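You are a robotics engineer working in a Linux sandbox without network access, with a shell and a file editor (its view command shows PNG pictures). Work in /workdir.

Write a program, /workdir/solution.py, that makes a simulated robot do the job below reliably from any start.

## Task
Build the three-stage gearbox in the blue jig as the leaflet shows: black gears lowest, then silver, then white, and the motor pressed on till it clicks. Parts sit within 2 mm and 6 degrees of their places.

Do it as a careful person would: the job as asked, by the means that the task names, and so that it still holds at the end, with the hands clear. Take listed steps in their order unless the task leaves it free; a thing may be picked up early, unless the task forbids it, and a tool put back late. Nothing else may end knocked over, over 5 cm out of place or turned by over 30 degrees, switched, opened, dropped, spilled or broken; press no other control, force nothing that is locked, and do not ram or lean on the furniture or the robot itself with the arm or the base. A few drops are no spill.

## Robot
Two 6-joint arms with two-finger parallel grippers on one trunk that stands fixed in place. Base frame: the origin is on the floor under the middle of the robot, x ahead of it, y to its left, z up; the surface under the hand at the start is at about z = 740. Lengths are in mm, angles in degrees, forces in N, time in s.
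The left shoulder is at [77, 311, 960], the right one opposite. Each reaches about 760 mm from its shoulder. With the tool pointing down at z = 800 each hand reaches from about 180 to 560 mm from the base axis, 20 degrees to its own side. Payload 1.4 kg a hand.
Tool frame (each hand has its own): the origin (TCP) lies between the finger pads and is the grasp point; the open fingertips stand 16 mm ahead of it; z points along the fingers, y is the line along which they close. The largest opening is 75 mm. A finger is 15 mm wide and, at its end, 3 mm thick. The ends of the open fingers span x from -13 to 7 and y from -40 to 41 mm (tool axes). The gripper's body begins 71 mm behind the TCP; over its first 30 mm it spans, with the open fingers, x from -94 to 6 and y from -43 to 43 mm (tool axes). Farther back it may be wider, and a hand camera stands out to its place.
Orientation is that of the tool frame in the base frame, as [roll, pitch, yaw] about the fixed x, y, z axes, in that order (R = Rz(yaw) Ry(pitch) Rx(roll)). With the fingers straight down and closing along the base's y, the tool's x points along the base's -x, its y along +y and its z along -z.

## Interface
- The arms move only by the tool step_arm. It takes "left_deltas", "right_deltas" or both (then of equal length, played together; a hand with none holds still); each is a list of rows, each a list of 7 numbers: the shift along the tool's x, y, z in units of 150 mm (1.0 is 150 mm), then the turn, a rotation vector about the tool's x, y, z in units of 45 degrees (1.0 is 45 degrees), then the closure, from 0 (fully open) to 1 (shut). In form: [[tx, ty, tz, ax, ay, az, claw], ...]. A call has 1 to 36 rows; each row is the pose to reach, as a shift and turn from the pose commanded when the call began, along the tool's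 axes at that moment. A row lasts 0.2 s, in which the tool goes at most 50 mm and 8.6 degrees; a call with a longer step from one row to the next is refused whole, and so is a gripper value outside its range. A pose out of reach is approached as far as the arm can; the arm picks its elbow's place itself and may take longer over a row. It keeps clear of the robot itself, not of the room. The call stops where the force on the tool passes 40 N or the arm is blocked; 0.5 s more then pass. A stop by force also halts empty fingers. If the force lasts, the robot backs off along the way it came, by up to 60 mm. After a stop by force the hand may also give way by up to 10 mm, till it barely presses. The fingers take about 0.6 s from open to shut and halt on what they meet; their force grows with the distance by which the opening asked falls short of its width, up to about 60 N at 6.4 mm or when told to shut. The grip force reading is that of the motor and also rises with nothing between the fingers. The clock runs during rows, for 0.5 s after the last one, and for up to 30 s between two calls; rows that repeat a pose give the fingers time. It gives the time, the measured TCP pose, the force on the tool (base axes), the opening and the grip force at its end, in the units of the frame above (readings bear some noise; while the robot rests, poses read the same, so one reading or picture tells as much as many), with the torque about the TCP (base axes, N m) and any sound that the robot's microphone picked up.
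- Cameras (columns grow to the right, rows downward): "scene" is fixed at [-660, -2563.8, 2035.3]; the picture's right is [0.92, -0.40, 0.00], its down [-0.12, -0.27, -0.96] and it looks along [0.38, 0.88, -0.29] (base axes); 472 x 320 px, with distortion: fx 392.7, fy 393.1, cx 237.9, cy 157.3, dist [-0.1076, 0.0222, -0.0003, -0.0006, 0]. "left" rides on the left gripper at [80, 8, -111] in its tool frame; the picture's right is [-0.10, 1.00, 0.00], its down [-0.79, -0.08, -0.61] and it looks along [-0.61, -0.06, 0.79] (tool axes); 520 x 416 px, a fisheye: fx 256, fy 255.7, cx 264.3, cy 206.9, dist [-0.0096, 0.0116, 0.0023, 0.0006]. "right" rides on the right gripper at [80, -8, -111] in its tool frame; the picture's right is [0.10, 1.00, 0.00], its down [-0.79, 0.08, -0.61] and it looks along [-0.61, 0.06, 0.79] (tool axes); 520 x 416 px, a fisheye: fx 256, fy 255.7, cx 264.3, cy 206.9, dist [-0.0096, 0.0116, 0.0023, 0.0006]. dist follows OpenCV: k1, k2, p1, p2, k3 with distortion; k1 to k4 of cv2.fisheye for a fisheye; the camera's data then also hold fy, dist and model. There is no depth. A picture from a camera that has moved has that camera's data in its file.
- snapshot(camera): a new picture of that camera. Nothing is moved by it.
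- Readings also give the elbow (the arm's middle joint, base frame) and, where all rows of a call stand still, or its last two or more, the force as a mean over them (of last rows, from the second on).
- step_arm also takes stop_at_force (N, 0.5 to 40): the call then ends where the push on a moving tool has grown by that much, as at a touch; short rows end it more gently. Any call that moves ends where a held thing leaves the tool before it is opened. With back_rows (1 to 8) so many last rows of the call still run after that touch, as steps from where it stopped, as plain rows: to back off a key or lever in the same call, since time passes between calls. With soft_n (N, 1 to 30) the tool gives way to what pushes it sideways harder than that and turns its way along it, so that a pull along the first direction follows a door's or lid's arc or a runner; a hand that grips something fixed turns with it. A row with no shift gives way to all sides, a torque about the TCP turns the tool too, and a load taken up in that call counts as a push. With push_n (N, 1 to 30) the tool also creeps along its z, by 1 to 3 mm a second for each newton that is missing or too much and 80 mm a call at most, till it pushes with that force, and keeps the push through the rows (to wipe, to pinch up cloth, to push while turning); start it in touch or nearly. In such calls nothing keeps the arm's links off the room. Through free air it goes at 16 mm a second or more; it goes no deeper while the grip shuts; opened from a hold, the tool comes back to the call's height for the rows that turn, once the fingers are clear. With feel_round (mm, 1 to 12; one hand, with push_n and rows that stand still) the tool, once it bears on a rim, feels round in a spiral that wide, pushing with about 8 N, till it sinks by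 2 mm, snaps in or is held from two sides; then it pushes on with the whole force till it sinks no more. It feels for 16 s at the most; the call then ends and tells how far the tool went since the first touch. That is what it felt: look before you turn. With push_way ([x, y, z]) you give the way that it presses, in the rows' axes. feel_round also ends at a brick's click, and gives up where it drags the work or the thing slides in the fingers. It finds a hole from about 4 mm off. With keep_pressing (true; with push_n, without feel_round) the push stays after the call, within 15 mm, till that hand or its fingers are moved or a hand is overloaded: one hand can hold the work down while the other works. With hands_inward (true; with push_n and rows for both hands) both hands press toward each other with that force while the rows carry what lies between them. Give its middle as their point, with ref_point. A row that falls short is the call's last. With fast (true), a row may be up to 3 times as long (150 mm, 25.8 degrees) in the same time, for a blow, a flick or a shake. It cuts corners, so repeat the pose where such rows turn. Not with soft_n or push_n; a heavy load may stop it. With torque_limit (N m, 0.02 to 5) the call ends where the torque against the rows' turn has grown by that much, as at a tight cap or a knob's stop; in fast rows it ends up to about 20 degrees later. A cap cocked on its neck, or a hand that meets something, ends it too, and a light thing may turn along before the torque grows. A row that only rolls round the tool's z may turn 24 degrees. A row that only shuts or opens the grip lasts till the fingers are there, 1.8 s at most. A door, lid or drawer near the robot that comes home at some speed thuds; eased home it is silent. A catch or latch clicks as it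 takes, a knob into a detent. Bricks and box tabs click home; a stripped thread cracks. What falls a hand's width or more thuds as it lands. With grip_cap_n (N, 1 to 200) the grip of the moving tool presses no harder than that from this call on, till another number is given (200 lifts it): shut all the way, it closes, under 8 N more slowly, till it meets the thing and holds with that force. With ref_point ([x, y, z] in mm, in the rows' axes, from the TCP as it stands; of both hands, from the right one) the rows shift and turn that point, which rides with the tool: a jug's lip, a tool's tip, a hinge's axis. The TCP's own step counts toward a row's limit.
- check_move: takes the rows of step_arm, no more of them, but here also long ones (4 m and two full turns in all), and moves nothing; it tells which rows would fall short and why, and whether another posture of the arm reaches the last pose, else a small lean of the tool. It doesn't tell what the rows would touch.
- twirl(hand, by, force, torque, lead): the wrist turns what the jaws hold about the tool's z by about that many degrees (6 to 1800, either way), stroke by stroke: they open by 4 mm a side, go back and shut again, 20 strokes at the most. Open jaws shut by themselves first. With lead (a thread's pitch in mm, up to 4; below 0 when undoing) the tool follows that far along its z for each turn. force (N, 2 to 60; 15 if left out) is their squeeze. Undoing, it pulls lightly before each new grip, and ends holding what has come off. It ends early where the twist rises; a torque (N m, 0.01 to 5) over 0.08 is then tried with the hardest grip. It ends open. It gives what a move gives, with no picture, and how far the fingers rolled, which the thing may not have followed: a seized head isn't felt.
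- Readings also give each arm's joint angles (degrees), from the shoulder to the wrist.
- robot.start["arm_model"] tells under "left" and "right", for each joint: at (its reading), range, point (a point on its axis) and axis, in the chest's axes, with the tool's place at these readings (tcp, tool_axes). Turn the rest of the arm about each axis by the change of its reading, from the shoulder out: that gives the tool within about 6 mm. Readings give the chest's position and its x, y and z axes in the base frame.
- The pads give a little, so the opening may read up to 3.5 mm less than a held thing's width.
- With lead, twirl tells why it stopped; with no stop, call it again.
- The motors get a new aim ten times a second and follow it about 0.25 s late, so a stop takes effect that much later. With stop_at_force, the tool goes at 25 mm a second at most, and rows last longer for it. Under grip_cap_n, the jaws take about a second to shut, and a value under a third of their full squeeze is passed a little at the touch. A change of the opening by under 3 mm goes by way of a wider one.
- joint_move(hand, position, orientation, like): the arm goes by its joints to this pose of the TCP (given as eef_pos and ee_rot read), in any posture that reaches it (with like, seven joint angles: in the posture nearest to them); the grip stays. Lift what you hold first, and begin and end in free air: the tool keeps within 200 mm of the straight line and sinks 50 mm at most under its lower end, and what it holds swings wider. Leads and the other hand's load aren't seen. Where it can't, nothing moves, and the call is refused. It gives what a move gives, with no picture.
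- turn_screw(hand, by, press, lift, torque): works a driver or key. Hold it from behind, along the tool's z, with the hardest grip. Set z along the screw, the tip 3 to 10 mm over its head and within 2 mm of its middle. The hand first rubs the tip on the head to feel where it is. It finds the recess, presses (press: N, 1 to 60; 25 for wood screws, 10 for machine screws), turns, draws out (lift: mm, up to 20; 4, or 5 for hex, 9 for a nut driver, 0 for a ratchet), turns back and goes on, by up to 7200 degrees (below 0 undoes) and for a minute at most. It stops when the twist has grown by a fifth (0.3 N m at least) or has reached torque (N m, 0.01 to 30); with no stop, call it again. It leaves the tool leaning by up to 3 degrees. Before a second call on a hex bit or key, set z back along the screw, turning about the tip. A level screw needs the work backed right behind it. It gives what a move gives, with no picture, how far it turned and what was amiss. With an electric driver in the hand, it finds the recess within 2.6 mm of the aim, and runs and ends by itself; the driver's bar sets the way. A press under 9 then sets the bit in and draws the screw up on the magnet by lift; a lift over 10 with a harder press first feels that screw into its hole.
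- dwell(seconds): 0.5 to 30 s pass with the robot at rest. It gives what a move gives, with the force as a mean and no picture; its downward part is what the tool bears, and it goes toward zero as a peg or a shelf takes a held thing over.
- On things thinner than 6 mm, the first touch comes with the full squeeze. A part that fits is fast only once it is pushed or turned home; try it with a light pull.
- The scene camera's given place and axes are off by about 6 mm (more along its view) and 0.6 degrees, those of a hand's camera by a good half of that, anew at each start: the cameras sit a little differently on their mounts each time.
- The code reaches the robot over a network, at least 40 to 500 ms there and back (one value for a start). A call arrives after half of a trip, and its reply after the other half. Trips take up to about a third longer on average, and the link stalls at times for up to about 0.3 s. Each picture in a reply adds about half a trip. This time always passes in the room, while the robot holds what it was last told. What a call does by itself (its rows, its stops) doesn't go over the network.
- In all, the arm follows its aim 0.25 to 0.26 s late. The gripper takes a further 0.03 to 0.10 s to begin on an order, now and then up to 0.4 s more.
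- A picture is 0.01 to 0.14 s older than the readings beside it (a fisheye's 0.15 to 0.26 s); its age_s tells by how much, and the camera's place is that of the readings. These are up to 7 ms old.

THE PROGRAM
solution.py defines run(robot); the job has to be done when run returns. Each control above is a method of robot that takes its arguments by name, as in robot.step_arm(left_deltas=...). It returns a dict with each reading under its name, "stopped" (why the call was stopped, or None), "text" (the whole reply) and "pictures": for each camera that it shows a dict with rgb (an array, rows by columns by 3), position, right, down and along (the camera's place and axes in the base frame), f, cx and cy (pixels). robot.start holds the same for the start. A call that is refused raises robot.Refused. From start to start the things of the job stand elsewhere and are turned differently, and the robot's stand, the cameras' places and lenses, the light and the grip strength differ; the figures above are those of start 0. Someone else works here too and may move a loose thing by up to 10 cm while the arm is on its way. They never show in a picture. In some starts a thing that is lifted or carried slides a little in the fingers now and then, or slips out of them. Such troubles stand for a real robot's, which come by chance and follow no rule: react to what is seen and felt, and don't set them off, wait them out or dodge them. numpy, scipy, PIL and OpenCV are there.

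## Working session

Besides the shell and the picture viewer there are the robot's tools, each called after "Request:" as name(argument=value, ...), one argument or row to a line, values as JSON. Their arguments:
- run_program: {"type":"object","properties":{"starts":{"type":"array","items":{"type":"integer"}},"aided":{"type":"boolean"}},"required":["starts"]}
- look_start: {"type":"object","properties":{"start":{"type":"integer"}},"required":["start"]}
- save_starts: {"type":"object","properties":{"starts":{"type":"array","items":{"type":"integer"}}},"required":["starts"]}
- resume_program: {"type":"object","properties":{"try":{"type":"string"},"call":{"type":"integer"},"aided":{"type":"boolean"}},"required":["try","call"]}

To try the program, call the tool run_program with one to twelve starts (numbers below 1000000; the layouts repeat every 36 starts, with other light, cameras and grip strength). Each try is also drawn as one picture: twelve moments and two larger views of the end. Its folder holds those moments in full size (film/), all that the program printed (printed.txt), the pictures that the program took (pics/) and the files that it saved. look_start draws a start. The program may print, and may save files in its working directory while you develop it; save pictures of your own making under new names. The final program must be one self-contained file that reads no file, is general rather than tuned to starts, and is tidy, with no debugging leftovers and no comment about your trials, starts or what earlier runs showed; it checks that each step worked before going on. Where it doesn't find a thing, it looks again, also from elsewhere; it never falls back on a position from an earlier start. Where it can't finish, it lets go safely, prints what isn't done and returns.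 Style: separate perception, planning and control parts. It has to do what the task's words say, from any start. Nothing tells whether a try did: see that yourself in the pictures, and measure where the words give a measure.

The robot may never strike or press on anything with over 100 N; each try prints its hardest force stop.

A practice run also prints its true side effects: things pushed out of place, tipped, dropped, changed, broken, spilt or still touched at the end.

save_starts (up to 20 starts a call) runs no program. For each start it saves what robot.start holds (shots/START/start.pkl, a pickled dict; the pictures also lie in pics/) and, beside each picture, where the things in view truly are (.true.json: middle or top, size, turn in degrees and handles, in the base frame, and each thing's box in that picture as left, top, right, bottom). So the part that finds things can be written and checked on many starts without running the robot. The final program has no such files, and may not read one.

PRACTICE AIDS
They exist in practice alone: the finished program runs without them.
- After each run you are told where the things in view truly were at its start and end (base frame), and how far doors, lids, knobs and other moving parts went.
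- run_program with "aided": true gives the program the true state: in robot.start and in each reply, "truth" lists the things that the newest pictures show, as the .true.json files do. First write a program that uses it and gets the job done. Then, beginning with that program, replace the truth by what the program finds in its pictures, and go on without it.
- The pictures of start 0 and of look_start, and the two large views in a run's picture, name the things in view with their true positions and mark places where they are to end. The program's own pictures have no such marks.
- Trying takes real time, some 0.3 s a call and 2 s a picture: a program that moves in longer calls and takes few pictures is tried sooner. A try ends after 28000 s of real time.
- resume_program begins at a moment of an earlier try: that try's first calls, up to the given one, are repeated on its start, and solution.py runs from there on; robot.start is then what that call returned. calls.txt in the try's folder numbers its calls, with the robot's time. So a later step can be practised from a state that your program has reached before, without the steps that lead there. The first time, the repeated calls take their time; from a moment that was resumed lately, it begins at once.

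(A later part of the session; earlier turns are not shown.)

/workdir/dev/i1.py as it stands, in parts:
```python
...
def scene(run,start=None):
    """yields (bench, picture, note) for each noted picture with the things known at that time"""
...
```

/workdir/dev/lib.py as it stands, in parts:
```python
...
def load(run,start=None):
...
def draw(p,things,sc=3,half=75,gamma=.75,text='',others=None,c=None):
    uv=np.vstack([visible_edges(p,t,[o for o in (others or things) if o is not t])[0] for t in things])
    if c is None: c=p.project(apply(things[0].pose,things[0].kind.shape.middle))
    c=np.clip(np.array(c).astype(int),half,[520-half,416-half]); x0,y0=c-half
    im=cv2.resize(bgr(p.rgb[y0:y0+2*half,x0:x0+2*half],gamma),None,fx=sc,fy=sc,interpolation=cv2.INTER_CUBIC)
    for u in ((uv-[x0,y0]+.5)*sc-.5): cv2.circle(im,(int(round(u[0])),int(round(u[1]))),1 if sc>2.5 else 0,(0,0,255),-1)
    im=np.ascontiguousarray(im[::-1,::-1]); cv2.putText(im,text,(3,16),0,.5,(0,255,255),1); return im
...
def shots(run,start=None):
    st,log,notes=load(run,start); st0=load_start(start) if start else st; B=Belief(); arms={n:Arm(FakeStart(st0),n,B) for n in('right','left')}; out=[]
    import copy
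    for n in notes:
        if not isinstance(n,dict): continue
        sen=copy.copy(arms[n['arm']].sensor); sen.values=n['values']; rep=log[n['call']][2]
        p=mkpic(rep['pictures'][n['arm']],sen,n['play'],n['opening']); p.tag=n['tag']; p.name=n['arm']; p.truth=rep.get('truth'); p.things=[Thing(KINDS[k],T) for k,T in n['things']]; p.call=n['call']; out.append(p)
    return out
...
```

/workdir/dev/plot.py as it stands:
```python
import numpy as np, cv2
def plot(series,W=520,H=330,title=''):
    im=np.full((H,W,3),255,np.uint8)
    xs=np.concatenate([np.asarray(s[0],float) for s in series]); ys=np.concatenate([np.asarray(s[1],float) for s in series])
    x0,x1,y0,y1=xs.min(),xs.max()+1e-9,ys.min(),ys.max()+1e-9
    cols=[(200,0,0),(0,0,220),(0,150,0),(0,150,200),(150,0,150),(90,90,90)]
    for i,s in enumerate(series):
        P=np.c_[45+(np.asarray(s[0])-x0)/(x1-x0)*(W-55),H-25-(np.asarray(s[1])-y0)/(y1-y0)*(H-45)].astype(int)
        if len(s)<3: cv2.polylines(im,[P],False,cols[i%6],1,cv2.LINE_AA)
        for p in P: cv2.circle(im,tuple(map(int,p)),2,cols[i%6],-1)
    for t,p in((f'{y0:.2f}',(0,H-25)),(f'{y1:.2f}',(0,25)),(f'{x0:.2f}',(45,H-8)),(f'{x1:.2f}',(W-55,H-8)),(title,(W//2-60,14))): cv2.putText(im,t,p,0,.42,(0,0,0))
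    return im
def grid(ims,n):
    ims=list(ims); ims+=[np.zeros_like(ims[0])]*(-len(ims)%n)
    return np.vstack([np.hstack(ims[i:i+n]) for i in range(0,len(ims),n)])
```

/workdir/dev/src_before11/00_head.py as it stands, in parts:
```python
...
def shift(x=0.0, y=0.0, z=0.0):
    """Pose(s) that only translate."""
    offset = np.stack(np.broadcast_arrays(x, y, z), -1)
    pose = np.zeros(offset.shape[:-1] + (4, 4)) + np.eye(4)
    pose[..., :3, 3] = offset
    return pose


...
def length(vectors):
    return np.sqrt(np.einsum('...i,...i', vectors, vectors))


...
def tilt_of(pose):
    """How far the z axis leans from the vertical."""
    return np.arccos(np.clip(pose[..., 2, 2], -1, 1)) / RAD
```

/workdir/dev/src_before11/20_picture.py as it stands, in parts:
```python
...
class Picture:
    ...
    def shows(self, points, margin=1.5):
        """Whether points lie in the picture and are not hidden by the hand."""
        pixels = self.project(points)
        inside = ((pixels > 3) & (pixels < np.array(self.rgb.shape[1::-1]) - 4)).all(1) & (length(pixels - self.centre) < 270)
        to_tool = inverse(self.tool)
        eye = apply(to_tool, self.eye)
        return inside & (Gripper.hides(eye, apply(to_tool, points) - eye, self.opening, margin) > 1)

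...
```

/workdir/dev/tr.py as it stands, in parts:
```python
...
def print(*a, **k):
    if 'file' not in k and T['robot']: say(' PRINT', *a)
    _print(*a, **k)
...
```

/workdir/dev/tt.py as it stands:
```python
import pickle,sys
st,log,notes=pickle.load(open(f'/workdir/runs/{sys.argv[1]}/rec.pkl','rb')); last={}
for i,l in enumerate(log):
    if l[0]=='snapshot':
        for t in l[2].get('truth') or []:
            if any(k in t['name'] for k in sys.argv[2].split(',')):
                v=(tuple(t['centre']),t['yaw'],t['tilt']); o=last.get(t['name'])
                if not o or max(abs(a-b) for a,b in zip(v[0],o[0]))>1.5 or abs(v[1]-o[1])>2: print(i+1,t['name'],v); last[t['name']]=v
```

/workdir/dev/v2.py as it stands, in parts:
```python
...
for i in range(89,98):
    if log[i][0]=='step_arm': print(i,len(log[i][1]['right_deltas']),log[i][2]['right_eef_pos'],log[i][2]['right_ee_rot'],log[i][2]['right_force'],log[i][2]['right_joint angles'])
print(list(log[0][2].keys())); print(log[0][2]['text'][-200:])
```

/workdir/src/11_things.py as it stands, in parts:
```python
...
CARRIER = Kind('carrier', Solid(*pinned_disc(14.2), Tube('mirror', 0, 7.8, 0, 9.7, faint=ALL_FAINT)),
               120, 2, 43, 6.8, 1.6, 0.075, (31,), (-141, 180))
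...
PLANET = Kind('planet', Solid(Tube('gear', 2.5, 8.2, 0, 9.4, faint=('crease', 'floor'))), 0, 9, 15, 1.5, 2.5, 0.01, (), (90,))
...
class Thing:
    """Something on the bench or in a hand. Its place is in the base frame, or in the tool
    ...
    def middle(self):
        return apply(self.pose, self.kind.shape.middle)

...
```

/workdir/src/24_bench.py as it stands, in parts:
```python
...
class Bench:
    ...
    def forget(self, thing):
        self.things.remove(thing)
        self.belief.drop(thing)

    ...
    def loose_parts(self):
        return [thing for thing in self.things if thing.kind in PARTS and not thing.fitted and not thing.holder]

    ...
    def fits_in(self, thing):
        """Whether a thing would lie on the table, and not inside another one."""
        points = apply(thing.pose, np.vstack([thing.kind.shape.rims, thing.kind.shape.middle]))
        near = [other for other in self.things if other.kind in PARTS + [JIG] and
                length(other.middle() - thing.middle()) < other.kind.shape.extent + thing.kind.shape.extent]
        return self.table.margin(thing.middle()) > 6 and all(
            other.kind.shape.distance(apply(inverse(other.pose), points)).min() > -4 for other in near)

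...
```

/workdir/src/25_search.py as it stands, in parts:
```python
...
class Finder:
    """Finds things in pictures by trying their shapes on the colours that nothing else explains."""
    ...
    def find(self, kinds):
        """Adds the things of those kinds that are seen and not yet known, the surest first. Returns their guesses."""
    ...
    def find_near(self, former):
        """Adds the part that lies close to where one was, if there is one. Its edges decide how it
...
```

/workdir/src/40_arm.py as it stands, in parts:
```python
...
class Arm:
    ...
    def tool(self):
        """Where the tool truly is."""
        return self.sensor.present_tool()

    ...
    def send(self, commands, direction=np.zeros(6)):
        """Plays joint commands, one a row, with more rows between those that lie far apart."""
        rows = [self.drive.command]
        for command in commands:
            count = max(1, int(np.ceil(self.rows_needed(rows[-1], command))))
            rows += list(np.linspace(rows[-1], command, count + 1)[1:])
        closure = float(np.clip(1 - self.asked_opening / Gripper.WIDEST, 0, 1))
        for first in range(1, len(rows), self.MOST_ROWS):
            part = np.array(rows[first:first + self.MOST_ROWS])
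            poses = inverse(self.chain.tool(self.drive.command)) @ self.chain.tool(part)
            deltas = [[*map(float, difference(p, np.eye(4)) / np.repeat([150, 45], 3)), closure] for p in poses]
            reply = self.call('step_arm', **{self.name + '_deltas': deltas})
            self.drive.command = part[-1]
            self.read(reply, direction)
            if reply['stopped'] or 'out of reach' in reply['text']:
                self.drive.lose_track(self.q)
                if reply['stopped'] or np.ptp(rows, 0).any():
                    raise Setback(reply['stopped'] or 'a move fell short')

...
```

```bash
cd /workdir; grep -n "PRINT\|== STEP" runs/033_start128/trace.txt | tail -14; awk '/== STEP 13/,0' runs/033_start128/trace.txt | grep -v "see [a-z_]* \(jig\|cover\)" | cut -c1-200 | head -40
```

```text
133: 245 == STEP 5 black planet 2 clock 518 cpu 24 []
167: 270 == STEP 6 black planet 3 clock 568 cpu 25 []
204: 300 == STEP 7 black ring clock 626 cpu 27 []
236: 335 == STEP 8 carrier for the silver stage clock 634 cpu 32 ['carrier']
269: 368 == STEP 9 silver planet 1 clock 634 cpu 34 ['carrier']
300: 398 == STEP 10 silver planet 2 clock 837 cpu 36 ['carrier']
334: 432 == STEP 11 silver planet 3 clock 902 cpu 38 ['carrier']
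372: 463 == STEP 12 silver ring clock 910 cpu 41 ['carrier']
402: 499 == STEP 13 carrier for the white stage clock 1045 cpu 44 ['carrier']
411: 610  PRINT The carrier for the white stage is tried again: it is not to be found.
425: 749  PRINT The carrier for the white stage is tried again: it is not to be found.
438: 875  PRINT The carrier for the white stage is tried again: it is not to be found.
445: 971  PRINT [commands[-1] - lead], direction)
463: 971  PRINT calls 971 pics 224 real 2319 cpu 94
 499 == STEP 13 carrier for the white stage clock 1045 cpu 44 ['carrier']
 499  SURVEY
 539   plan carrier 0.00 [357.9  15.3 740. ] yaw 0.0 tilt 0.0 right pitch 29 cost 3.7  
 552   GONE carrier [357.9   15.26 751.35] TRUE pl [360.0, 15.0] z739 yaw -91 tilt 2
 552  SURVEY
 590   plan carrier 0.67 [276.2  64.8 740. ] yaw 0.0 tilt 0.0 right pitch 22 cost 13.4  
 598   GONE carrier [276.23  64.77 751.35] TRUE pl [360.0, 15.0] z739 yaw -91 tilt 2
 598   plan carrier 1.76 [486.7 298.5 750. ] yaw -150.0 tilt 31.0 left pitch 39 cost 3.0  
 610   GONE carrier [481.65 295.55 759.75] TRUE pl [425.0, 50.0] z805 yaw 150 tilt 0
 610  PRINT The carrier for the white stage is tried again: it is not to be found.
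 610  RECOVER {'regrip': False} False
 610  SURVEY
 654   plan carrier 0.00 [359.   14.8 740. ] yaw 0.0 tilt 0.0 right pitch 29 cost 3.7  
 661   GONE carrier [358.98  14.77 751.35] TRUE pl [360.0, 15.0] z739 yaw -91 tilt 2
 661   plan carrier -0.67 [233.4 287.6 764.4] yaw 150.0 tilt 141.0 left pitch 0 cost 100.1  RAKE
 674   GONE carrier [227.2  291.18 755.58] TRUE pl [360.0, 15.0] z739 yaw -91 tilt 2
 674   plan carrier 1.74 [464.9 417.7 750. ] yaw -150.0 tilt 31.0 left pitch 39 cost 0.4  
 687   GONE carrier [459.86 414.82 759.75] TRUE pl [425.0, 50.0] z805 yaw 150 tilt 0
 687  SURVEY
 729   plan carrier -0.48 [279.7  62.7 740. ] yaw 0.0 tilt 0.0 right pitch 22 cost 18.3  
 737   GONE carrier [279.67  62.68 751.35] TRUE pl [360.0, 15.0] z739 yaw -91 tilt 2
 737   plan carrier 1.52 [486.3 296.8 750. ] yaw -150.0 tilt 31.0 left pitch 39 cost 3.0  
 749   GONE carrier [481.22 293.88 759.75] TRUE pl [425.0, 50.0] z805 yaw 150 tilt 0
 749  PRINT The carrier for the white stage is tried again: it is not to be found.
 749  RECOVER {'regrip': False} False
 749  SURVEY
 790   plan carrier -0.57 [277.   36.4 740. ] yaw 0.0 tilt 0.0 right pitch 17 cost 25.8 RELAY [ 300. -120.  740.] yaw -40.0 tilt 0.0 
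 801   GONE carrier [276.96  36.41 751.35] TRUE pl [360.0, 15.0] z739 yaw -91 tilt 2
 801   plan carrier 0.39 [394.7  83.3 753.1] yaw 150.0 tilt 31.0 left pitch 46 cost 3.4  
 814   GONE carrier [389.65  86.25 762.85] TRUE pl [425.0, 50.0] z805 yaw 150 tilt 0
 814  SURVEY
 854   plan carrier 0.00 [362.1  11.8 740. ] yaw 0.0 tilt 0.0 right pitch 29 cost 5.7  
 858      see inspect carrier 0.37/2 BAD [340.3   5.4 743.3] yaw 4.6 tilt 30.5 TRUE pl [360.0, 15.0] z739 yaw -91 tilt 2
 862   GONE carrier [362.06  11.76 751.35] TRUE pl [360.0, 15.0] z739 yaw -91 tilt 2
 862   plan carrier -0.65 [228.1 299.6 764.4] yaw 90.0 tilt 141.0 left pitch 0 cost 100.0  RAKE
 875   GONE carrier [228.09 306.71 755.58] TRUE pl [360.0, 15.0] z739 yaw -91 tilt 2
 875  PRINT The carrier for the white stage is tried again: it is not to be found.
 875  RECOVER {'regrip': False} False
 875  SURVEY
 917   plan carrier 0.00 [358.3  16.4 740. ] yaw 0.0 tilt 0.0 right pitch 29 cost 3.7  
```

```bash
cd /workdir/dev; cat i9.py; python3 - <<'E'
from lib import *
ims=[]
P=shots('033_start128'); print([(p.call+1,p.tag) for p in P if p.tag=='inspect' and p.call>530][:12])
for p in P:
    if p.call+1 in (542,543,545,546,548,549,552,657,658,858): 
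        ims.append(draw(p,[Thing(CARRIER,shift(360,15,740))],1.6,110,text=f'{p.call+1} {p.tag}'))
for p in P:
    if p.call<40 and p.shows(np.array([[360,15,750.]]),4).all():
        ims.append(draw(p,[Thing(CARRIER,shift(360,15,740))],1.6,110,text=f'{p.call+1} {p.tag}'))
cv2.imwrite('/workdir/view/a.png',grid(ims[:12],4))
E
```

```text
from i1 import *
run,x,y=sys.argv[1],float(sys.argv[2]),float(sys.argv[3]); ims=[]
for n,make in scene(run):
    if n['tag']!='pictures': continue
    b,p=make(); pt=np.array([[x,y,750.]])
    if p.shows(pt)[0] and length(pt[0]-p.eye)<420:
        c=np.clip(p.project(pt[0]).astype(int),50,[470,366]); im=cv2.resize(bgr(p.rgb[c[1]-50:c[1]+50,c[0]-50:c[0]+50]),None,fx=2,fy=2)[::-1,::-1].copy(); cv2.putText(im,str(n['call']),(3,16),0,.5,(0,255,255),1); ims.append(im)
cv2.imwrite('/workdir/view/a.png',np.hstack(ims[:7]))
[(543, 'inspect'), (594, 'inspect'), (601, 'inspect'), (658, 'inspect'), (665, 'inspect'), (678, 'inspect'), (733, 'inspect'), (740, 'inspect'), (795, 'inspect'), (805, 'inspect'), (858, 'inspect'), (866, 'inspect')]
```

View /workdir/view/a.png

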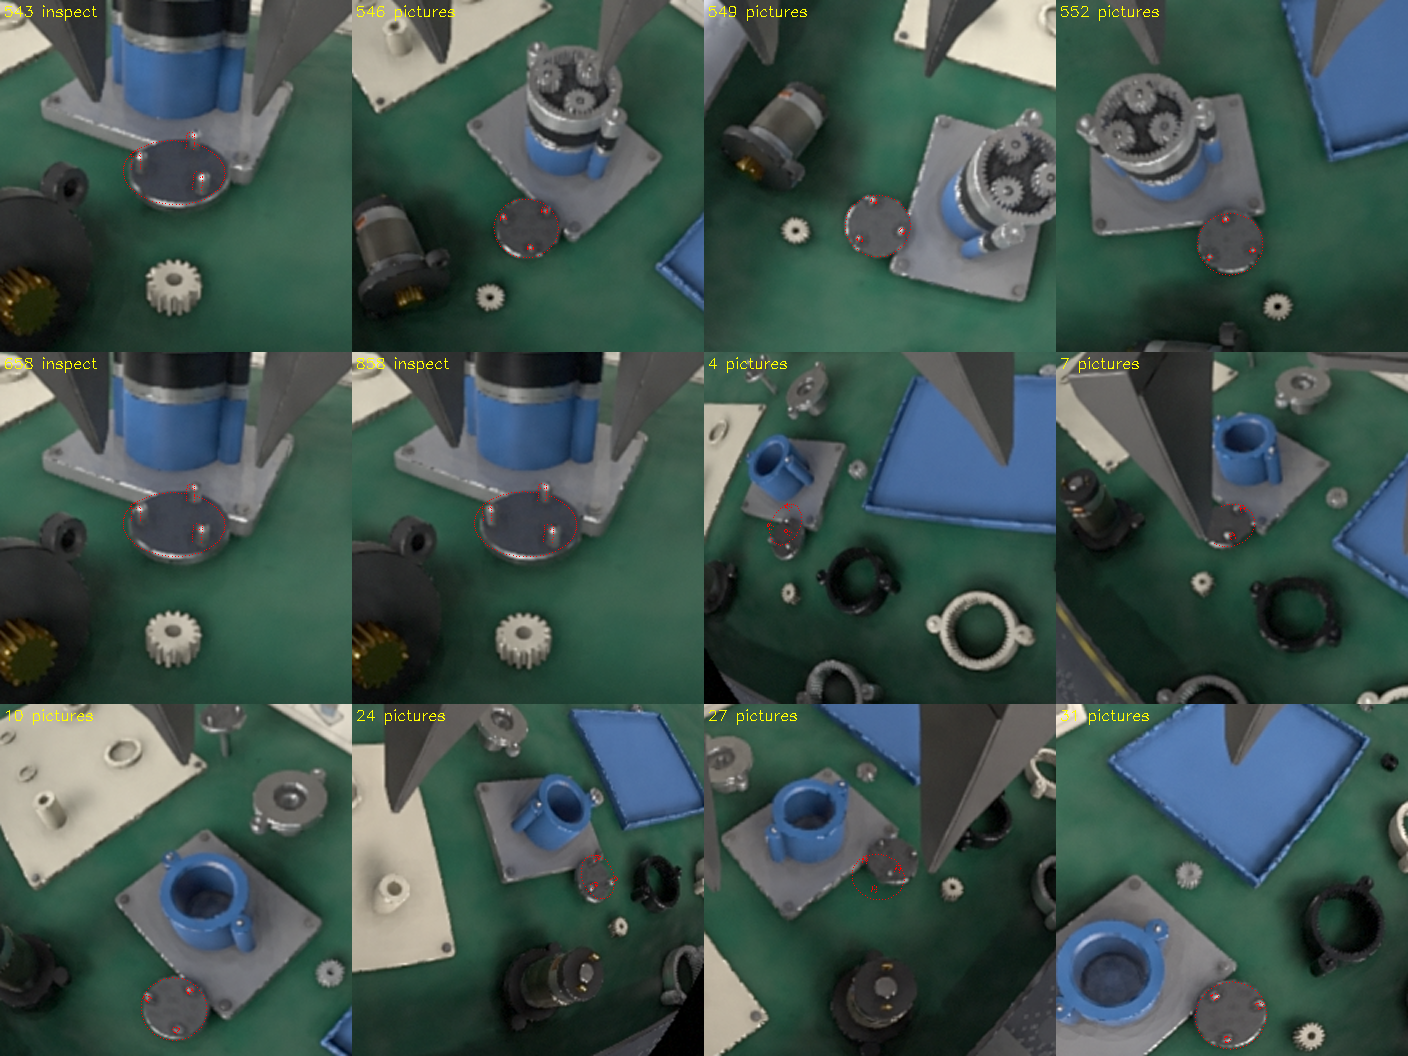

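```bash
cd /workdir/dev; python3 tt.py 033_start128 "geared motor" | head -8; grep -n "HEARD" ../runs/033_start128/trace.txt | head; cat ../src/23_colours.py
```

```text
66 geared motor ((276.0, 51.0, 764.0), 176.0, 100)


# Each material's log brightness, greenness and blueness, and their spreads, balanced on the mat.
COLOURS = {
    'mat': ((-.25, .58, -.23), (.3, .1, .05)),
    'blue': ((.15, .36, .57), (.4, .07, .1)),
    'grey': ((.3, .04, .07), (.25, .06, .05)),
    'cream': ((.87, -.03, -.08), (.13, .04, .03)),
    'paper': ((.75, 0, -.04), (.3, .05, .04)),
    'white': ((.72, 0, -.06), (.3, .06, .04)),
    'silver': ((.22, .04, .01), (.3, .07, .04)),
    'steel': ((-.03, .03, .01), (.36, .07, .04)),
    'glare': ((.8, 0, 0), (.6, .08, .055)),
    'mirror': ((-.3, .25, -.1), (.5, .22, .1)),
    'dark': ((-.7, .04, .01), (.3, .07, .05)),
    'black': ((-1.25, .13, .01), (.4, .13, .08)),
    'black on blue': ((-1.2, .22, .3), (.35, .1, .15)),
    'olive': ((-.52, .06, -.1), (.38, .08, .08)),
    'red': ((-.1, -.45, -.02), (.3, .3, .05)),
}
LOOKS = {'gear': ('black', 'black on blue', 'dark', 'grey', 'silver', 'white'), 'steel': ('steel', 'glare'), 'silver': ('silver', 'glare')}
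MAT_COLOUR = (.47, 1, .79)
FLOORS = ('mat', 'cream', 'blue', 'grey')
PLANET_SHADES = {'black': (-9, -0.2), 'silver': (-0.2, 0.88), 'white': (0.7, 9)}


class Sight:
    """A picture as colours: how well each material fits each pixel, and how well the things
    that are already known explain it."""
    FARTHEST, MOST_GAIN = 520, 3.0

    def __init__(self, picture):
        picture.place()
        self.picture, self.size = picture, picture.rgb.shape[:2]
        pixels = np.mgrid[:self.size[1], :self.size[0]].T.astype(np.float32)
        self.rays = np.float16(picture.rays(pixels))
        self.ground = picture.at_height(pixels[1::3, 1::3], TABLE)
        away = length(self.ground - picture.eye)
        seen = picture.shows(self.ground.reshape(-1, 3), 3).reshape(away.shape)
        red, green, blue = cv2.split(np.float32(picture.rgb[1::3, 1::3]))
        self.mat = seen & (away < min(650, 2.5 * (picture.eye[2] - TABLE))) & (green > 1.4 * red) & (green > 1.1 * blue)
        if self.mat.sum() > 300:
            picture.sensor.mat_colour = np.median(picture.rgb[1::3, 1::3][self.mat], 0)
        red, green, blue = cv2.split(picture.rgb * np.float32(MAT_COLOUR / picture.sensor.mat_colour))
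        level = (red + green + blue) / 3
        colours = np.log(level + .08), (green - red) / (level + .12), (blue - green) / (level + .12)
        fits = {material: self.fit(colours, material) for material in COLOURS}
        fits.update({material: np.max([fits[look] for look in looks], 0) for material, looks in LOOKS.items()})
        self.explained = np.maximum(fits['mat'], np.max(list(fits.values()), 0) - self.MOST_GAIN)
        self.fits = {material: np.float16(fit) for material, fit in fits.items()}
        self.levels, self.blueness = np.float16(colours[0]), np.float16(colours[2])
        self.open = self.enlarged(seen & (away < self.FARTHEST), self.size)

    @staticmethod
    def enlarged(mask, size):
        return cv2.resize(np.uint8(mask), size[::-1], interpolation=cv2.INTER_NEAREST) > 0

    @staticmethod
    def fit(colours, material):
        """The log likelihood of each pixel's colour, with heavy tails."""
        usual, spread = np.float32(COLOURS[material])
        distance = sum(((colour - mean) / sigma) ** 2 for colour, mean, sigma in zip(colours, usual, spread))
        return -3.5 * np.log1p(distance / 4) - np.log(spread).sum()

    def mat_points(self):
        """Points on the table where large stretches of mat are seen."""
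        solid = cv2.erode(np.uint8(self.mat), np.ones((2, 2)))
        _, labels, stats, _ = cv2.connectedComponentsWithStats(solid)
        return self.ground[self.mat & (solid > 0) & (stats[labels, cv2.CC_STAT_AREA] > 300)][:, :2]

    def keep_within(self, table):
        """Leaves out what lies beyond the table."""
        self.open &= self.enlarged(table.margin(self.ground) > 3, self.size)

    def render(self, thing, margin=0):
        """The window of the picture round a thing, and a mask in it for each of its materials."""
        shape = thing.kind.shape
        pixels = self.picture.project(apply(thing.pose, shape.rims))
        low, high = (np.clip(end, 0, self.size[::-1]).astype(int) for end in (pixels.min(0) - margin, pixels.max(0) + margin + 2))
        window = slice(low[1], high[1]), slice(low[0], high[0])
        step = int(np.sqrt(np.prod(high - low) / 6000)) + 1
        rays = np.float32(self.rays[window][step // 2::step, step // 2::step])
        if not rays.size:
            return window, {}
        distance, piece = self.picture.cast(thing, rays.reshape(-1, 3))
        materials = np.array([p.material for p in shape.pieces])
        masks = {m: (np.isfinite(distance) & (materials == m)[piece]).reshape(rays.shape[:2]) for m in set(materials)}
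        return window, {m: np.float32(self.enlarged(mask, (high - low)[::-1])) for m, mask in masks.items()}

    def explain(self, thing):
        """Takes a thing as known."""
        window, masks = self.render(thing, 4)
        for material, mask in masks.items():
            near = cv2.dilate(mask, np.ones((7, 7))) > 0
            if thing.kind in PARTS or thing.kind is LEAFLET:
                self.open[window] &= ~near
            self.explained[window][near] = np.maximum(self.explained[window], self.fits[material][window])[near]

    def gain(self, material, window=np.s_[:, :]):
        """How much better a material fits each pixel than what is known."""
        return np.maximum(self.fits[material][window] - self.explained[window], -self.MOST_GAIN) * self.open[window]

    def match(self, thing, slack):
        """The best gain of a thing's shape within slack pixels of where it is, the number of
        pixels that it covers, and the pixel of its middle there. Its blurred border counts little."""
        middle = self.picture.project(thing.middle())
        if length(thing.middle() - self.picture.eye) > self.FARTHEST + 50:
            return 0.0, 0.0, middle
        window, masks = self.render(thing)
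        if not masks or not self.open[window].any():
            return 0.0, 0.0, middle
        core = cv2.blur(sum(masks.values()), (3, 3), borderType=cv2.BORDER_CONSTANT) ** 4
        masks = {material: mask * core for material, mask in masks.items()}
        wider = tuple(slice(max(w.start - slack, 0), min(w.stop + slack, n)) for w, n in zip(window, self.size))
        scores = sum(cv2.matchTemplate(self.gain(m, wider), mask, cv2.TM_CCORR) for m, mask in masks.items())
        row, column = np.unravel_index(scores.argmax(), scores.shape)
        moved = (wider[1].start + column - window[1].start, wider[0].start + row - window[0].start)
        return scores.max(), (sum(masks.values()) * self.open[window]).sum(), middle + moved

    def shades(self, thing):
        """The shade of each of a thing's pixels. Below zero it is the log brightness of a dark pixel. Above, it
        grows as the thing is yellower, overexposed, and brighter than the floor, which lies in the same light."""
        window, masks = self.render(thing, int(12 / self.picture.pixel_size(thing.middle())))
        inside = sum(masks.values(), np.zeros_like(self.open[window])) > 0
        floor = np.array([self.fits[material][window] for material in FLOORS])
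        around = ~inside & (floor.max(0) > 2)
        inside &= self.open[window]
        if not inside.any():
            return []
        usual = np.array([COLOURS[material][0][0] for material in FLOORS])[floor.argmax(0)]
        light = np.median((self.levels[window] - usual)[around]) if around.any() else 0
        levels, blueness = self.levels[window][inside], np.median(self.blueness[window][inside])
        glare = np.mean(self.picture.rgb[window][inside].max(1) > 245)
        whiteness = levels - np.clip(light, -0.7, 0.2) - 6 * np.clip(blueness, -0.1, 0.04) + 0.6 * np.sqrt(glare)
        return np.where(levels < -0.25, levels, np.maximum(whiteness, 0))

    def blobs(self, materials):
        """The unexplained patches of some materials: their middles, areas and spans, in pixels."""
        better = np.max([self.gain(material) for material in materials], 0) > 1
        solid = cv2.morphologyEx(np.uint8(better), cv2.MORPH_OPEN, np.ones((3, 3)))
        _, _, stats, middles = cv2.connectedComponentsWithStats(cv2.dilate(solid, np.ones((3, 3))))
        return zip(middles[1:], stats[1:, cv2.CC_STAT_AREA], stats[1:, 2:4].max(1))
```

```bash
cd /workdir/dev; cat > j1.py <<'E'
"""j1.py RUN call: replay one inspection verbosely"""
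from i1 import *
run,call=sys.argv[1],int(sys.argv[2])
for n,make in scene(run):
    if n['call']+1!=call: continue
    b,p=make(); tip=p.tool[:3,3]
    print([(t.kind.name,t.middle().round().tolist(),round(tilt_of(t.pose))) for t in b.things])
    t=min(b.loose_parts(),key=lambda t:length((t.middle()-tip)[:2])); b.forget(t)
    ta=Finder.try_attitudes
    def f(s,g,c): r=ta(s,g,c); print('att',r.thing.middle(),tilt_of(r.thing.pose),r.gain,r.density); return r
    Finder.try_attitudes=f
    sh=Finder.sharpen
    def g(s,gu,sp): r=sh(s,gu,sp); print('  sharp %.2f'%r[0],r[1].middle(),tilt_of(r[1].pose),b.fits_in(r[1])); return r
    Finder.sharpen=g
    print(Finder(b,[p]).find_near(t))
E
python3 j1.py 033_start128 543 | cut -c1-900
```

```text
[('jig', [426.0, 50.0, 767.0], 0), ('kit plate', [428.0, 306.0, 758.0], 0), ('tray', [487.0, -165.0, 746.0], 0), ('leaflet', [731.0, 118.0, 876.0], 0), ('cover', [426.0, 49.0, 781.0], 0), ('bearing', [426.0, 49.0, 795.0], 0), ('spindle', [426.0, 49.0, 783.0], 0), ('planet', [442.0, 49.0, 809.0], 0), ('planet', [418.0, 63.0, 809.0], 0), ('planet', [418.0, 36.0, 809.0], 0), ('black ring', [426.0, 49.0, 808.0], 0), ('carrier', [426.0, 50.0, 816.0], 0), ('planet', [442.0, 50.0, 824.0], 0), ('planet', [417.0, 64.0, 824.0], 0), ('planet', [418.0, 36.0, 824.0], 0), ('silver ring', [426.0, 49.0, 824.0], 0), ('white ring', [318.0, -199.0, 750.0], 0), ('carrier', [358.0, 15.0, 751.0], 0), ('motor', [277.0, 51.0, 766.0], 100), ('planet', [419.0, -400.0, 745.0], 0), ('planet', [253.0, -242.0, 745.0], 0), ('planet', [306.0, -5.0, 745.0], 0)]
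att [349.91  11.38 753.75] 30.999999999999993 929.9818 0.6685135
att [349.05  10.96 753.73] 29.99999999999999 940.9675 0.64889044
att [351.57  12.25 755.58] 141.0 91.576965 0.087462075
None
```

```bash
cd /workdir/dev; python3 - <<'E'
from lib import *
ims=[]
P=shots('033_start128')
for p in P:
    if p.call<75 and p.shows(np.array([[300,90,770.]]),4).all():
        ims.append(draw(p,[Thing(PLANET,shift(300,90,740))],1.2,110,text=f'{p.call+1} {p.tag} {p.name}'))
cv2.imwrite('/workdir/view/a.png',grid(ims[:15],5))
st,log,notes=load('033_start128')
for i,l in enumerate(log[36:72],37):
    if l[0]=='step_arm':
        n='left' if 'left_deltas' in l[1] else 'right'; print(i,n,l[2][n+'_eef_pos'],l[2][n+'_ee_rot'],l[2].get('heard'))
E
cat ../shots/20/pics/*scene.true.json 2>/dev/null | head -c 300; ls ../shots/20
```

```text
38 left [312.6, 482.5, 932.0] [179.9, 0.8, -143.9] None
41 left [439.1, 13.6, 907.6] [-179.4, 9.9, 145.0] None
44 left [430.2, 66.7, 878.6] [-168.1, 8.4, -158.4] None
47 left [408.4, 63.6, 852.5] [-164.4, 25.8, 179.4] None
50 left [391.1, 39.5, 886.6] [163.8, 25.8, 112.0] None
53 left [403.0, 74.6, 871.1] [171.8, 5.8, 90.3] None
56 left [369.5, 77.1, 871.8] [-180.0, 0.1, 145.7] None
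59 left [198.3, 604.1, 983.2] [179.4, 0.8, -115.9] None
60 right [422.8, 60.1, 899.2] [179.5, 13.9, -136.5] None
64 right [395.7, 54.4, 874.2] [-168.2, 8.4, -80.3] None
67 right [422.3, 27.0, 886.8] [164.1, 25.3, -169.7] None
70 right [398.5, 50.7, 873.3] [171.5, 5.7, 168.3] None
{"time_s": 0.0, "things": [{"name": "gear cover", "centre": [530.0, 69.0, 759.0], "size": [81.0, 58.0, 39.0], "yaw": -1.0, "tilt": 0, "foot_top_z": [740.0, 779.0], "box": [218, 98, 236, 120]}, {"name": "ball bearing", "centre": [545.0, -448.0, 744.0], "size": [26.0, 26.0, 8.0], "yaw": 129.0, "tilt":pics
start.pkl
```

View /workdir/view/a.png

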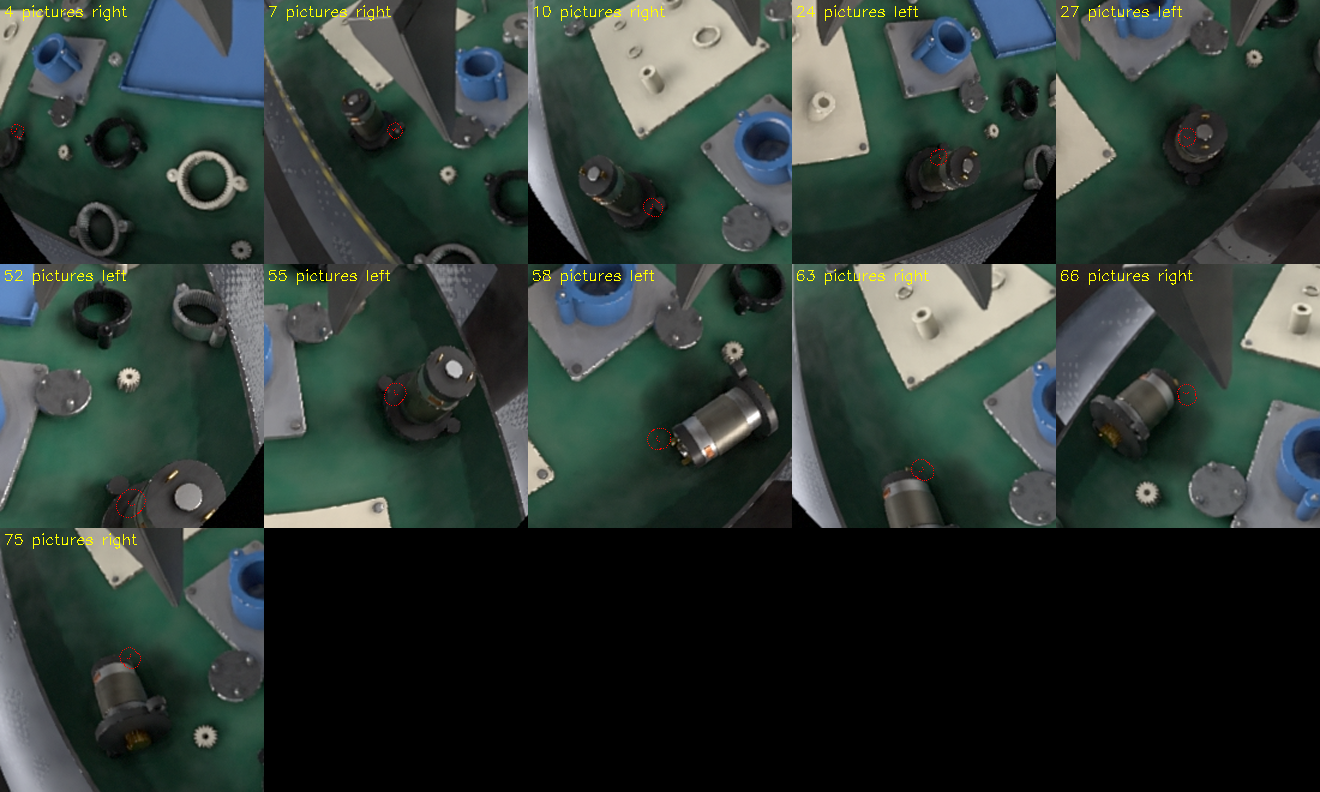

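```bash
cd /workdir/dev; sed -n 91,100p ../runs/033_start127/trace.txt | cut -c1-200; python3 - <<'E'
from lib import *
st,log,notes=load('033_start127')
for i,l in enumerate(log,1):
    if l[0]=='step_arm' and 'out of reach' in l[2]['text']:
        t=l[2]['text']; k=t.find('out of reach'); print(i,len(l[1].get('right_deltas',[])),l[2]['right_eef_pos'],l[2]['right_ee_rot'],t[k-20:k+330].replace('\n',' '))
E
grep -n "STOP" ../runs/03[0-3]*/trace.txt | cut -c1-120 | head -20; sed -n 213,262p ../runs/033_start127/trace.txt | grep -v "TRUE \(si\|wh\)" | cut -c1-170
```

```text
 181 == STEP 4 black planet 1 clock 342 cpu 22 []
 181   plan planet -1.63 [194.1 -72.2 740. ] yaw 0.0 tilt 0.0 right pitch 24 cost 3.9  
 182   STOP [55.33 41.29 81.46 78.94 -6.71 14.21]  | 
 182  PRINT The black planet 1 is tried again: a move fell short.
 182  RECOVER {'regrip': True} False
 183     grip 29.0 -> 29.0 [199.03 -59.4  814.53]
 193   plan planet -0.94 [ 395.1 -359.5  744. ] yaw 0.0 tilt 0.0 right pitch 8 cost 0.5  
 196      see inspect planet 0.83/1  [ 395.8 -357.1  744. ] yaw 0.0 tilt 0.0 TRUE bl [395.0, -358.0] z744 yaw 163 tilt 0
 196   plan planet -0.87 [ 395.8 -357.1  744. ] yaw 0.0 tilt 0.0 right pitch 8 cost 0.5  
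 199      see inspect planet 0.71/0  [ 395.6 -357.9  744. ] yaw 0.0 tilt 0.0 TRUE bl [395.0, -358.0] z744 yaw 163 tilt 0
182 20 [193.8, -53.6, 816.6] [179.1, -22.6, -140.0]  1159.9] right hand out of reach, approached as far as the arm can: row 16 (row 16: the arm would meet the robot's body; short by 12.0 mm and 1.0 degrees) right joints allow a turn about the tool's z of: [100.0, -50.0] chest position: [-0.1, 0.1, 959.9] chest axes: [[1.0, 0.0, 0.0], [0.0, 1.0, 0.0], [0.0, 0.0, 1.0]]
330 15 [197.5, -57.7, 825.4] [179.6, -16.3, -141.3]  1177.7] right hand out of reach, approached as far as the arm can: row 11 (row 11: the arm would meet the robot's body; short by 20.0 mm and 1.0 degrees) right joints allow a turn about the tool's z of: [100.0, -60.0] chest position: [-0.1, 0.1, 959.9] chest axes: [[1.0, 0.0, 0.0], [0.0, 1.0, 0.0], [0.0, 0.0, 1.0]]
416 21 [199.6, -59.1, 817.7] [179.6, -22.9, -141.1]  1158.9] right hand out of reach, approached as far as the arm can: row 17 (row 17: the arm would meet the robot's body; short by 13.0 mm and 1.0 degrees) right joints allow a turn about the tool's z of: [100.0, -60.0] chest position: [-0.1, 0.1, 959.9] chest axes: [[1.0, 0.0, 0.0], [0.0, 1.0, 0.0], [0.0, 0.0, 1.0]]
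../runs/031_start77/trace.txt:368: 452   STOP [-3.6  95.89 -7.49 33.36 -4.62 -1.13]  | 
../runs/031_start83/trace.txt:572: 780   STOP [-27.11  26.52  76.55  68.93   4.78  27.2 ] 
../runs/031_start88/trace.txt:229: 312   STOP [-55.29  33.57  89.05  39.2    3.58   9.5 ] an, tilt: [-8.0, 59.1]
../runs/033_start108/trace.txt:41: 126   STOP [ 2.7  38.59 65.94 54.55  0.81 -2.51] 
../runs/033_start116/trace.txt:378: 432   STOP [17.65 22.46 82.43 63.45  0.88  3.82] -0.0001, 1.0]]
../runs/033_start127/trace.txt:93: 182   STOP [55.33 41.29 81.46 78.94 -6.71 14.21]  | 
../runs/033_start127/trace.txt:187: 330   STOP [55.04 34.25 87.93 73.37 -4.93 15.72]  | 
../runs/033_start127/trace.txt:212: 416   STOP [54.02 41.1  81.64 79.26 -6.21 14.01]  | 
 416  PRINT The black planet 3 is tried again: a move fell short.
 416  RECOVER {'regrip': True} False
 417     grip 29.0 -> 29.1 [204.84 -64.29 816.37]
 427   plan planet 0.23 [ 679.  -330.2  740. ] yaw 0.0 tilt 0.0 right pitch 33 cost 103.8  RAKE
 431   plan planet 0.35 [ 521.9 -177.   740. ] yaw 0.0 tilt 0.0 right pitch 22 cost 1.7  
 434   plan planet 0.42 [ 308.1 -231.   740. ] yaw 0.0 tilt 0.0 right pitch 8 cost 0.5  
 437   plan planet 0.80 [ 468.4 -245.5  744. ] yaw 0.0 tilt 0.0 right pitch 8 cost 1.0  
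 440   plan planet 1.22 [ 265.4 -101.1  740. ] yaw 0.0 tilt 0.0 right pitch 8 cost 0.6  
 443   plan planet 1.29 [ 225.8 -162.9  740. ] yaw 0.0 tilt 0.0 right pitch 10 cost 1.0  
 446  SURVEY
 484   plan planet 0.00 [395.  -76.5 749.1] yaw 0.0 tilt 0.0 right pitch 3 cost 102.7  RAKE
 488      see inspect planet 0.22/18 BAD [395.  -76.5 749.1] yaw 0.0 tilt 0.0 TRUE bl [391.0, -100.0] z804 yaw -159 tilt 0
 494   GONE planet [394.96 -76.51 753.8 ] TRUE bl [391.0, -100.0] z804 yaw -159 tilt 0
 494   plan planet 0.25 [ 679.7 -331.5  740. ] yaw 0.0 tilt 0.0 right pitch 33 cost 103.4  RAKE
 498   plan planet 0.30 [ 521.6 -175.9  740. ] yaw 0.0 tilt 0.0 right pitch 22 cost 1.7  
 501   plan planet 0.32 [ 307.3 -228.8  740. ] yaw 0.0 tilt 0.0 right pitch 8 cost 0.5  
 504   plan planet 0.79 [ 469.5 -246.2  744. ] yaw 0.0 tilt 0.0 right pitch 8 cost 0.7  
 507   plan planet 1.09 [265.5 -98.1 740. ] yaw 0.0 tilt 0.0 right pitch 8 cost 0.6  
 510   plan planet 1.18 [ 224.8 -161.4  740. ] yaw 0.0 tilt 0.0 right pitch 10 cost 1.0  
 513  SURVEY
 552   plan planet 0.14 [ 679.8 -331.7  740. ] yaw 0.0 tilt 0.0 right pitch 33 cost 103.4  RAKE
 556   plan planet 0.36 [ 521.7 -176.6  740. ] yaw 0.0 tilt 0.0 right pitch 22 cost 1.7  
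 559   plan planet 0.44 [ 306.5 -228.4  740. ] yaw 0.0 tilt 0.0 right pitch 8 cost 0.5  
 562   plan planet 0.74 [ 470.3 -245.5  744. ] yaw 0.0 tilt 0.0 right pitch 8 cost 1.0  
 565   plan planet 1.13 [265.5 -98.  740. ] yaw 0.0 tilt 0.0 right pitch 8 cost 0.6  
 568   plan planet 1.18 [ 225.  -160.9  740. ] yaw 0.0 tilt 0.0 right pitch 10 cost 1.0  
 571   plan planet 1.20 [403.3 192.8 746. ] yaw 0.0 tilt 0.0 left pitch 24 cost 13.5  
 576      see inspect planet 0.81/8  [416.9 200.8 754.3] yaw 77.9 tilt 89.4 TRUE bl [367.0, -86.0] z804 yaw -55 tilt 0
 576  PRINT The black planet 3 is tried again: it could not be taken.
 576  RECOVER {'regrip': True} False
 577     grip 29.0 -> 29.2 [453.29 167.86 882.65]
 584   plan planet 1.33 [402.3 190.7 746. ] yaw 0.0 tilt 0.0 left pitch 17 cost 9.3  
```

```bash
cd /workdir/dev; python3 - <<'E'
from lib import *
st,log,notes=load('018_start14')
print(len(notes)); 
for n in notes[:400:12]: print(n)
E
```

```text
Traceback (most recent call last):
  File "<stdin>", line 2, in <module>
  File "/workdir/dev/lib.py", line 10, in load
    st0=load_start(start) if start else st; arms={n:Arm(FakeStart(st0),n,Belief()) for n in('right','left')}; last=dict(left=st,right=st)
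                                                    ~~~^^^^^^^^^^^^^^^^^^^^^^^^^^^
  File "/workdir/src/40_arm.py", line 65, in __init__
    mount = inverse(self.stated_tool(robot.start)) @ Picture.stated_pose(robot.start['pictures'][name])
                                                                         ~~~~~~~~~~~~~~~~~~~~~~~^^^^^^
KeyError: 'right'
```

```bash
cd /workdir/dev; python3 - <<'E'
import pickle
st,log,notes=pickle.load(open('/workdir/runs/018_start14/rec.pkl','rb'))
print(len(notes),len(log))
for n in notes[:60:3]: print(str(n)[:260])
E
grep -n "check_move" -B12 -A6 ../runs/018_start14/solution.py | tail -50
```

```text
260 267
('probe', array([[-8.66576661e-01, -2.41244396e-01,  4.36859281e-01,
         3.16040892e+02],
       [-2.15419303e-01,  9.70464395e-01,  1.08597342e-01,
        -1.46160517e+02],
       [-4.50154878e-01,  0.00000000e+00, -8.92950495e-01,
         7.86474828e+
('probe', array([[-4.97320435e-01, -8.60505919e-01,  1.10462424e-01,
         2.31388409e+02],
       [-8.40033779e-01,  5.09440441e-01,  1.86584265e-01,
         1.97544743e+02],
       [-2.16830890e-01,  0.00000000e+00, -9.76209181e-01,
         7.99041767e+
('probe', array([[-6.17453173e-01,  7.86594677e-01, -4.51601063e-03,
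         2.61444773e+02],
       [ 7.86573639e-01,  6.17469687e-01,  5.75294625e-03,
        -3.96754936e+02],
       [ 7.31373657e-03,  0.00000000e+00, -9.99973254e-01,
         7.79715002e+
('probe', array([[-6.33331105e-02,  9.97795094e-01, -1.98461009e-02,
         1.94044715e+02],
       [ 9.52141865e-01,  6.63698019e-02,  2.98363736e-01,
        -2.83701357e+02],
       [ 2.99023054e-01,  0.00000000e+00, -9.54245887e-01,
         7.89816214e+
('probe', array([[ 8.20690841e-01, -5.66852653e-01, -7.17259573e-02,
         2.70657304e+02],
       [-5.64700097e-01, -8.23819197e-01,  4.93531219e-02,
         1.35896007e+02],
       [-8.70651687e-02,  0.00000000e+00, -9.96202618e-01,
         7.72018858e+
('probe', array([[ 3.88180983e-01, -8.95984532e-01, -2.15701746e-01,
         3.18387829e+02],
       [-7.83192299e-01, -4.44085261e-01,  4.35198924e-01,
         1.71775047e+02],
       [-4.85721470e-01,  0.00000000e+00, -8.74113639e-01,
         7.50735315e+
('probe', array([[-9.39029672e-01, -3.31375840e-01, -9.17241910e-02,
         2.63779690e+02],
       [-3.29806179e-01,  9.43498836e-01, -3.22153877e-02,
        -1.92400358e+02],
       [ 9.72170685e-02,  0.00000000e+00, -9.95263202e-01,
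         7.90485539e+
('probe', array([[-6.54223380e-01, -7.52836260e-01, -7.23141372e-02,
         1.71592730e+02],
       [-7.48278963e-01,  6.58207844e-01, -8.27105072e-02,
        -3.58759381e+02],
       [ 1.09865201e-01,  0.00000000e+00, -9.93946496e-01,
         7.53931502e+
('probe', array([[-9.30392809e-01, -3.36244705e-01,  1.45975063e-01,
         1.96728469e+02],
       [-3.32181010e-01,  9.41774654e-01,  5.21179264e-02,
        -3.31909600e+02],
       [-1.54999991e-01,  0.00000000e+00, -9.87914471e-01,
         7.95512788e+
('probe', array([[-2.93106907e-01, -9.52565263e-01, -8.19009216e-02,
         1.98356278e+02],
       [-9.17423297e-01,  3.04334388e-01, -2.56349515e-01,
        -3.38501276e+02],
       [ 2.69114910e-01,  0.00000000e+00, -9.63108075e-01,
         7.53144775e+
('probe', array([[-5.63597869e-01, -8.25061235e-01, -4.03906018e-02,
         2.71451197e+02],
       [-8.22950619e-01,  5.65043325e-01, -5.89772824e-02,
        -2.43016909e+02],
       [ 7.14823094e-02,  0.00000000e+00, -9.97441868e-01,
         7.58177171e+
('probe', array([[-9.30468163e-01,  1.04470160e-01,  3.51162332e-01,
         1.99270932e+02],
       [ 9.77409947e-02,  9.94528022e-01, -3.68878346e-02,
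         1.67456843e+02],
       [-3.53094458e-01,  0.00000000e+00, -9.35587678e-01,
         7.90045852e+
('probe', array([[-3.67128159e-02,  9.99325127e-01, -1.20801266e-03,
         2.97871421e+02],
       [ 9.98784582e-01,  3.67326850e-02,  3.28643932e-02,
        -3.96387682e+02],
       [ 3.28865874e-02,  0.00000000e+00, -9.99459090e-01,
         7.89831959e+
('probe', array([[ 7.84996732e-01, -4.46191773e-01, -4.29759272e-01,
         3.27092532e+02],
       [-3.91378318e-01, -8.94937373e-01,  2.14266447e-01,
         6.25356949e+01],
       [-4.80211560e-01,  0.00000000e+00, -8.77152699e-01,
         7.71205324e+
('probe', array([[-9.21209482e-01,  3.88598554e-01,  1.90854248e-02,
         2.32620868e+02],
       [ 3.88515182e-01,  9.21407165e-01, -8.04917605e-03,
        -6.15107908e+02],
       [-2.07133454e-02,  0.00000000e+00, -9.99785456e-01,
         7.73808348e+
('probe', array([[-7.19239668e-01,  6.93363794e-01, -4.40562088e-02,
         2.22477166e+02],
       [ 6.92066680e-01,  7.20587711e-01,  4.23917583e-02,
        -5.25639420e+02],
       [ 6.11392730e-02,  0.00000000e+00, -9.98129245e-01,
         7.83739932e+
('probe', array([[-7.22019560e-01,  5.57168919e-01,  4.10183556e-01,
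         1.81794629e+02],
       [ 4.84449971e-01,  8.30399178e-01, -2.75218876e-01,
        -4.63162747e+02],
       [-4.93959492e-01,  0.00000000e+00, -8.69484917e-01,
         7.78718902e+
('probe', array([[-1.98962202e-01,  9.78263543e-01, -5.84335726e-02,
         3.01486720e+02],
       [ 9.38620417e-01,  2.07365475e-01,  2.75665146e-01,
        -1.65215241e+02],
       [ 2.81790268e-01,  0.00000000e+00, -9.59476026e-01,
         7.73829421e+
('probe', array([[-9.93601209e-01, -1.10542405e-01,  2.31735865e-02,
         2.86121230e+02],
       [-1.10512352e-01,  9.93871409e-01,  2.57746019e-03,
        -6.07128453e+02],
       [-2.33164837e-02,  0.00000000e+00, -9.99728134e-01,
         7.67637171e+
('probe', array([[ 6.25931097e-01, -7.41370426e-01, -2.42033370e-01,
         3.03910998e+02],
       [-6.91476002e-01, -6.71096037e-01,  2.67378099e-01,
        -1.33150045e+01],
       [-3.60653851e-01,  0.00000000e+00, -9.32699737e-01,
         7.84563574e+
1033-    def step(s, kind, base, offset, depth, spread=(.3, .3, 2, .3, .3, .5), want=13, **kw):
1034-        print('----'); part = s.get(kind); a, k = s.pick(part, base.pose @ offset, want=want); s.place(a, part, base, offset @ turn('z', k), depth, spread, **kw); s.robot.checkpoint(len(s.done), s); print('  CHECK', len(s.done), s.robot.checks[len(s.done)][0]); return part
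1035-
1036-
1037-def run(robot):
1038-    s = robot.restore('013_start14', 0); a = s.arms[0]; rng = np.random.default_rng(0)
1039-    def deltas(T): return [[*map(float, difference(p, np.eye(4)) / np.repeat([150, 45], 3)), 0.] for p in inverse(a.chain.tool(a.command)) @ T]
1040-    a.move(a.chain.solve(hand_pose(a.chain, 0, 300, 900, 0)))
1041-    for n in range(260):
1042-        while True:
1043-            T = shift(rng.uniform(170, 330), rng.uniform(-680, 200), rng.uniform(750, 800)) @ turn('z', rng.uniform(-160, 160)) @ turn('y', 180 - rng.uniform(-20, 30))
1044-            if a.chain.margin(a.chain.solve(T)) > 3: break
1045:        try: r = robot.check_move(right_deltas=deltas(T[None]))
1046-        except robot.Refused as e: print(e); continue
1047-        robot.notes.append(('probe', T, r['text']))
1048-        if n < 4: print(r)
1049-    # resync test
1050-    a.move(a.chain.solve(hand_pose(a.chain, 10, 380, 900, 13))); print('lag', a.command - a.q)
1051-    T = a.chain.tool(a.command + (3, 3, -4, 3, 3, 3)); R = T[:3, :3]
```

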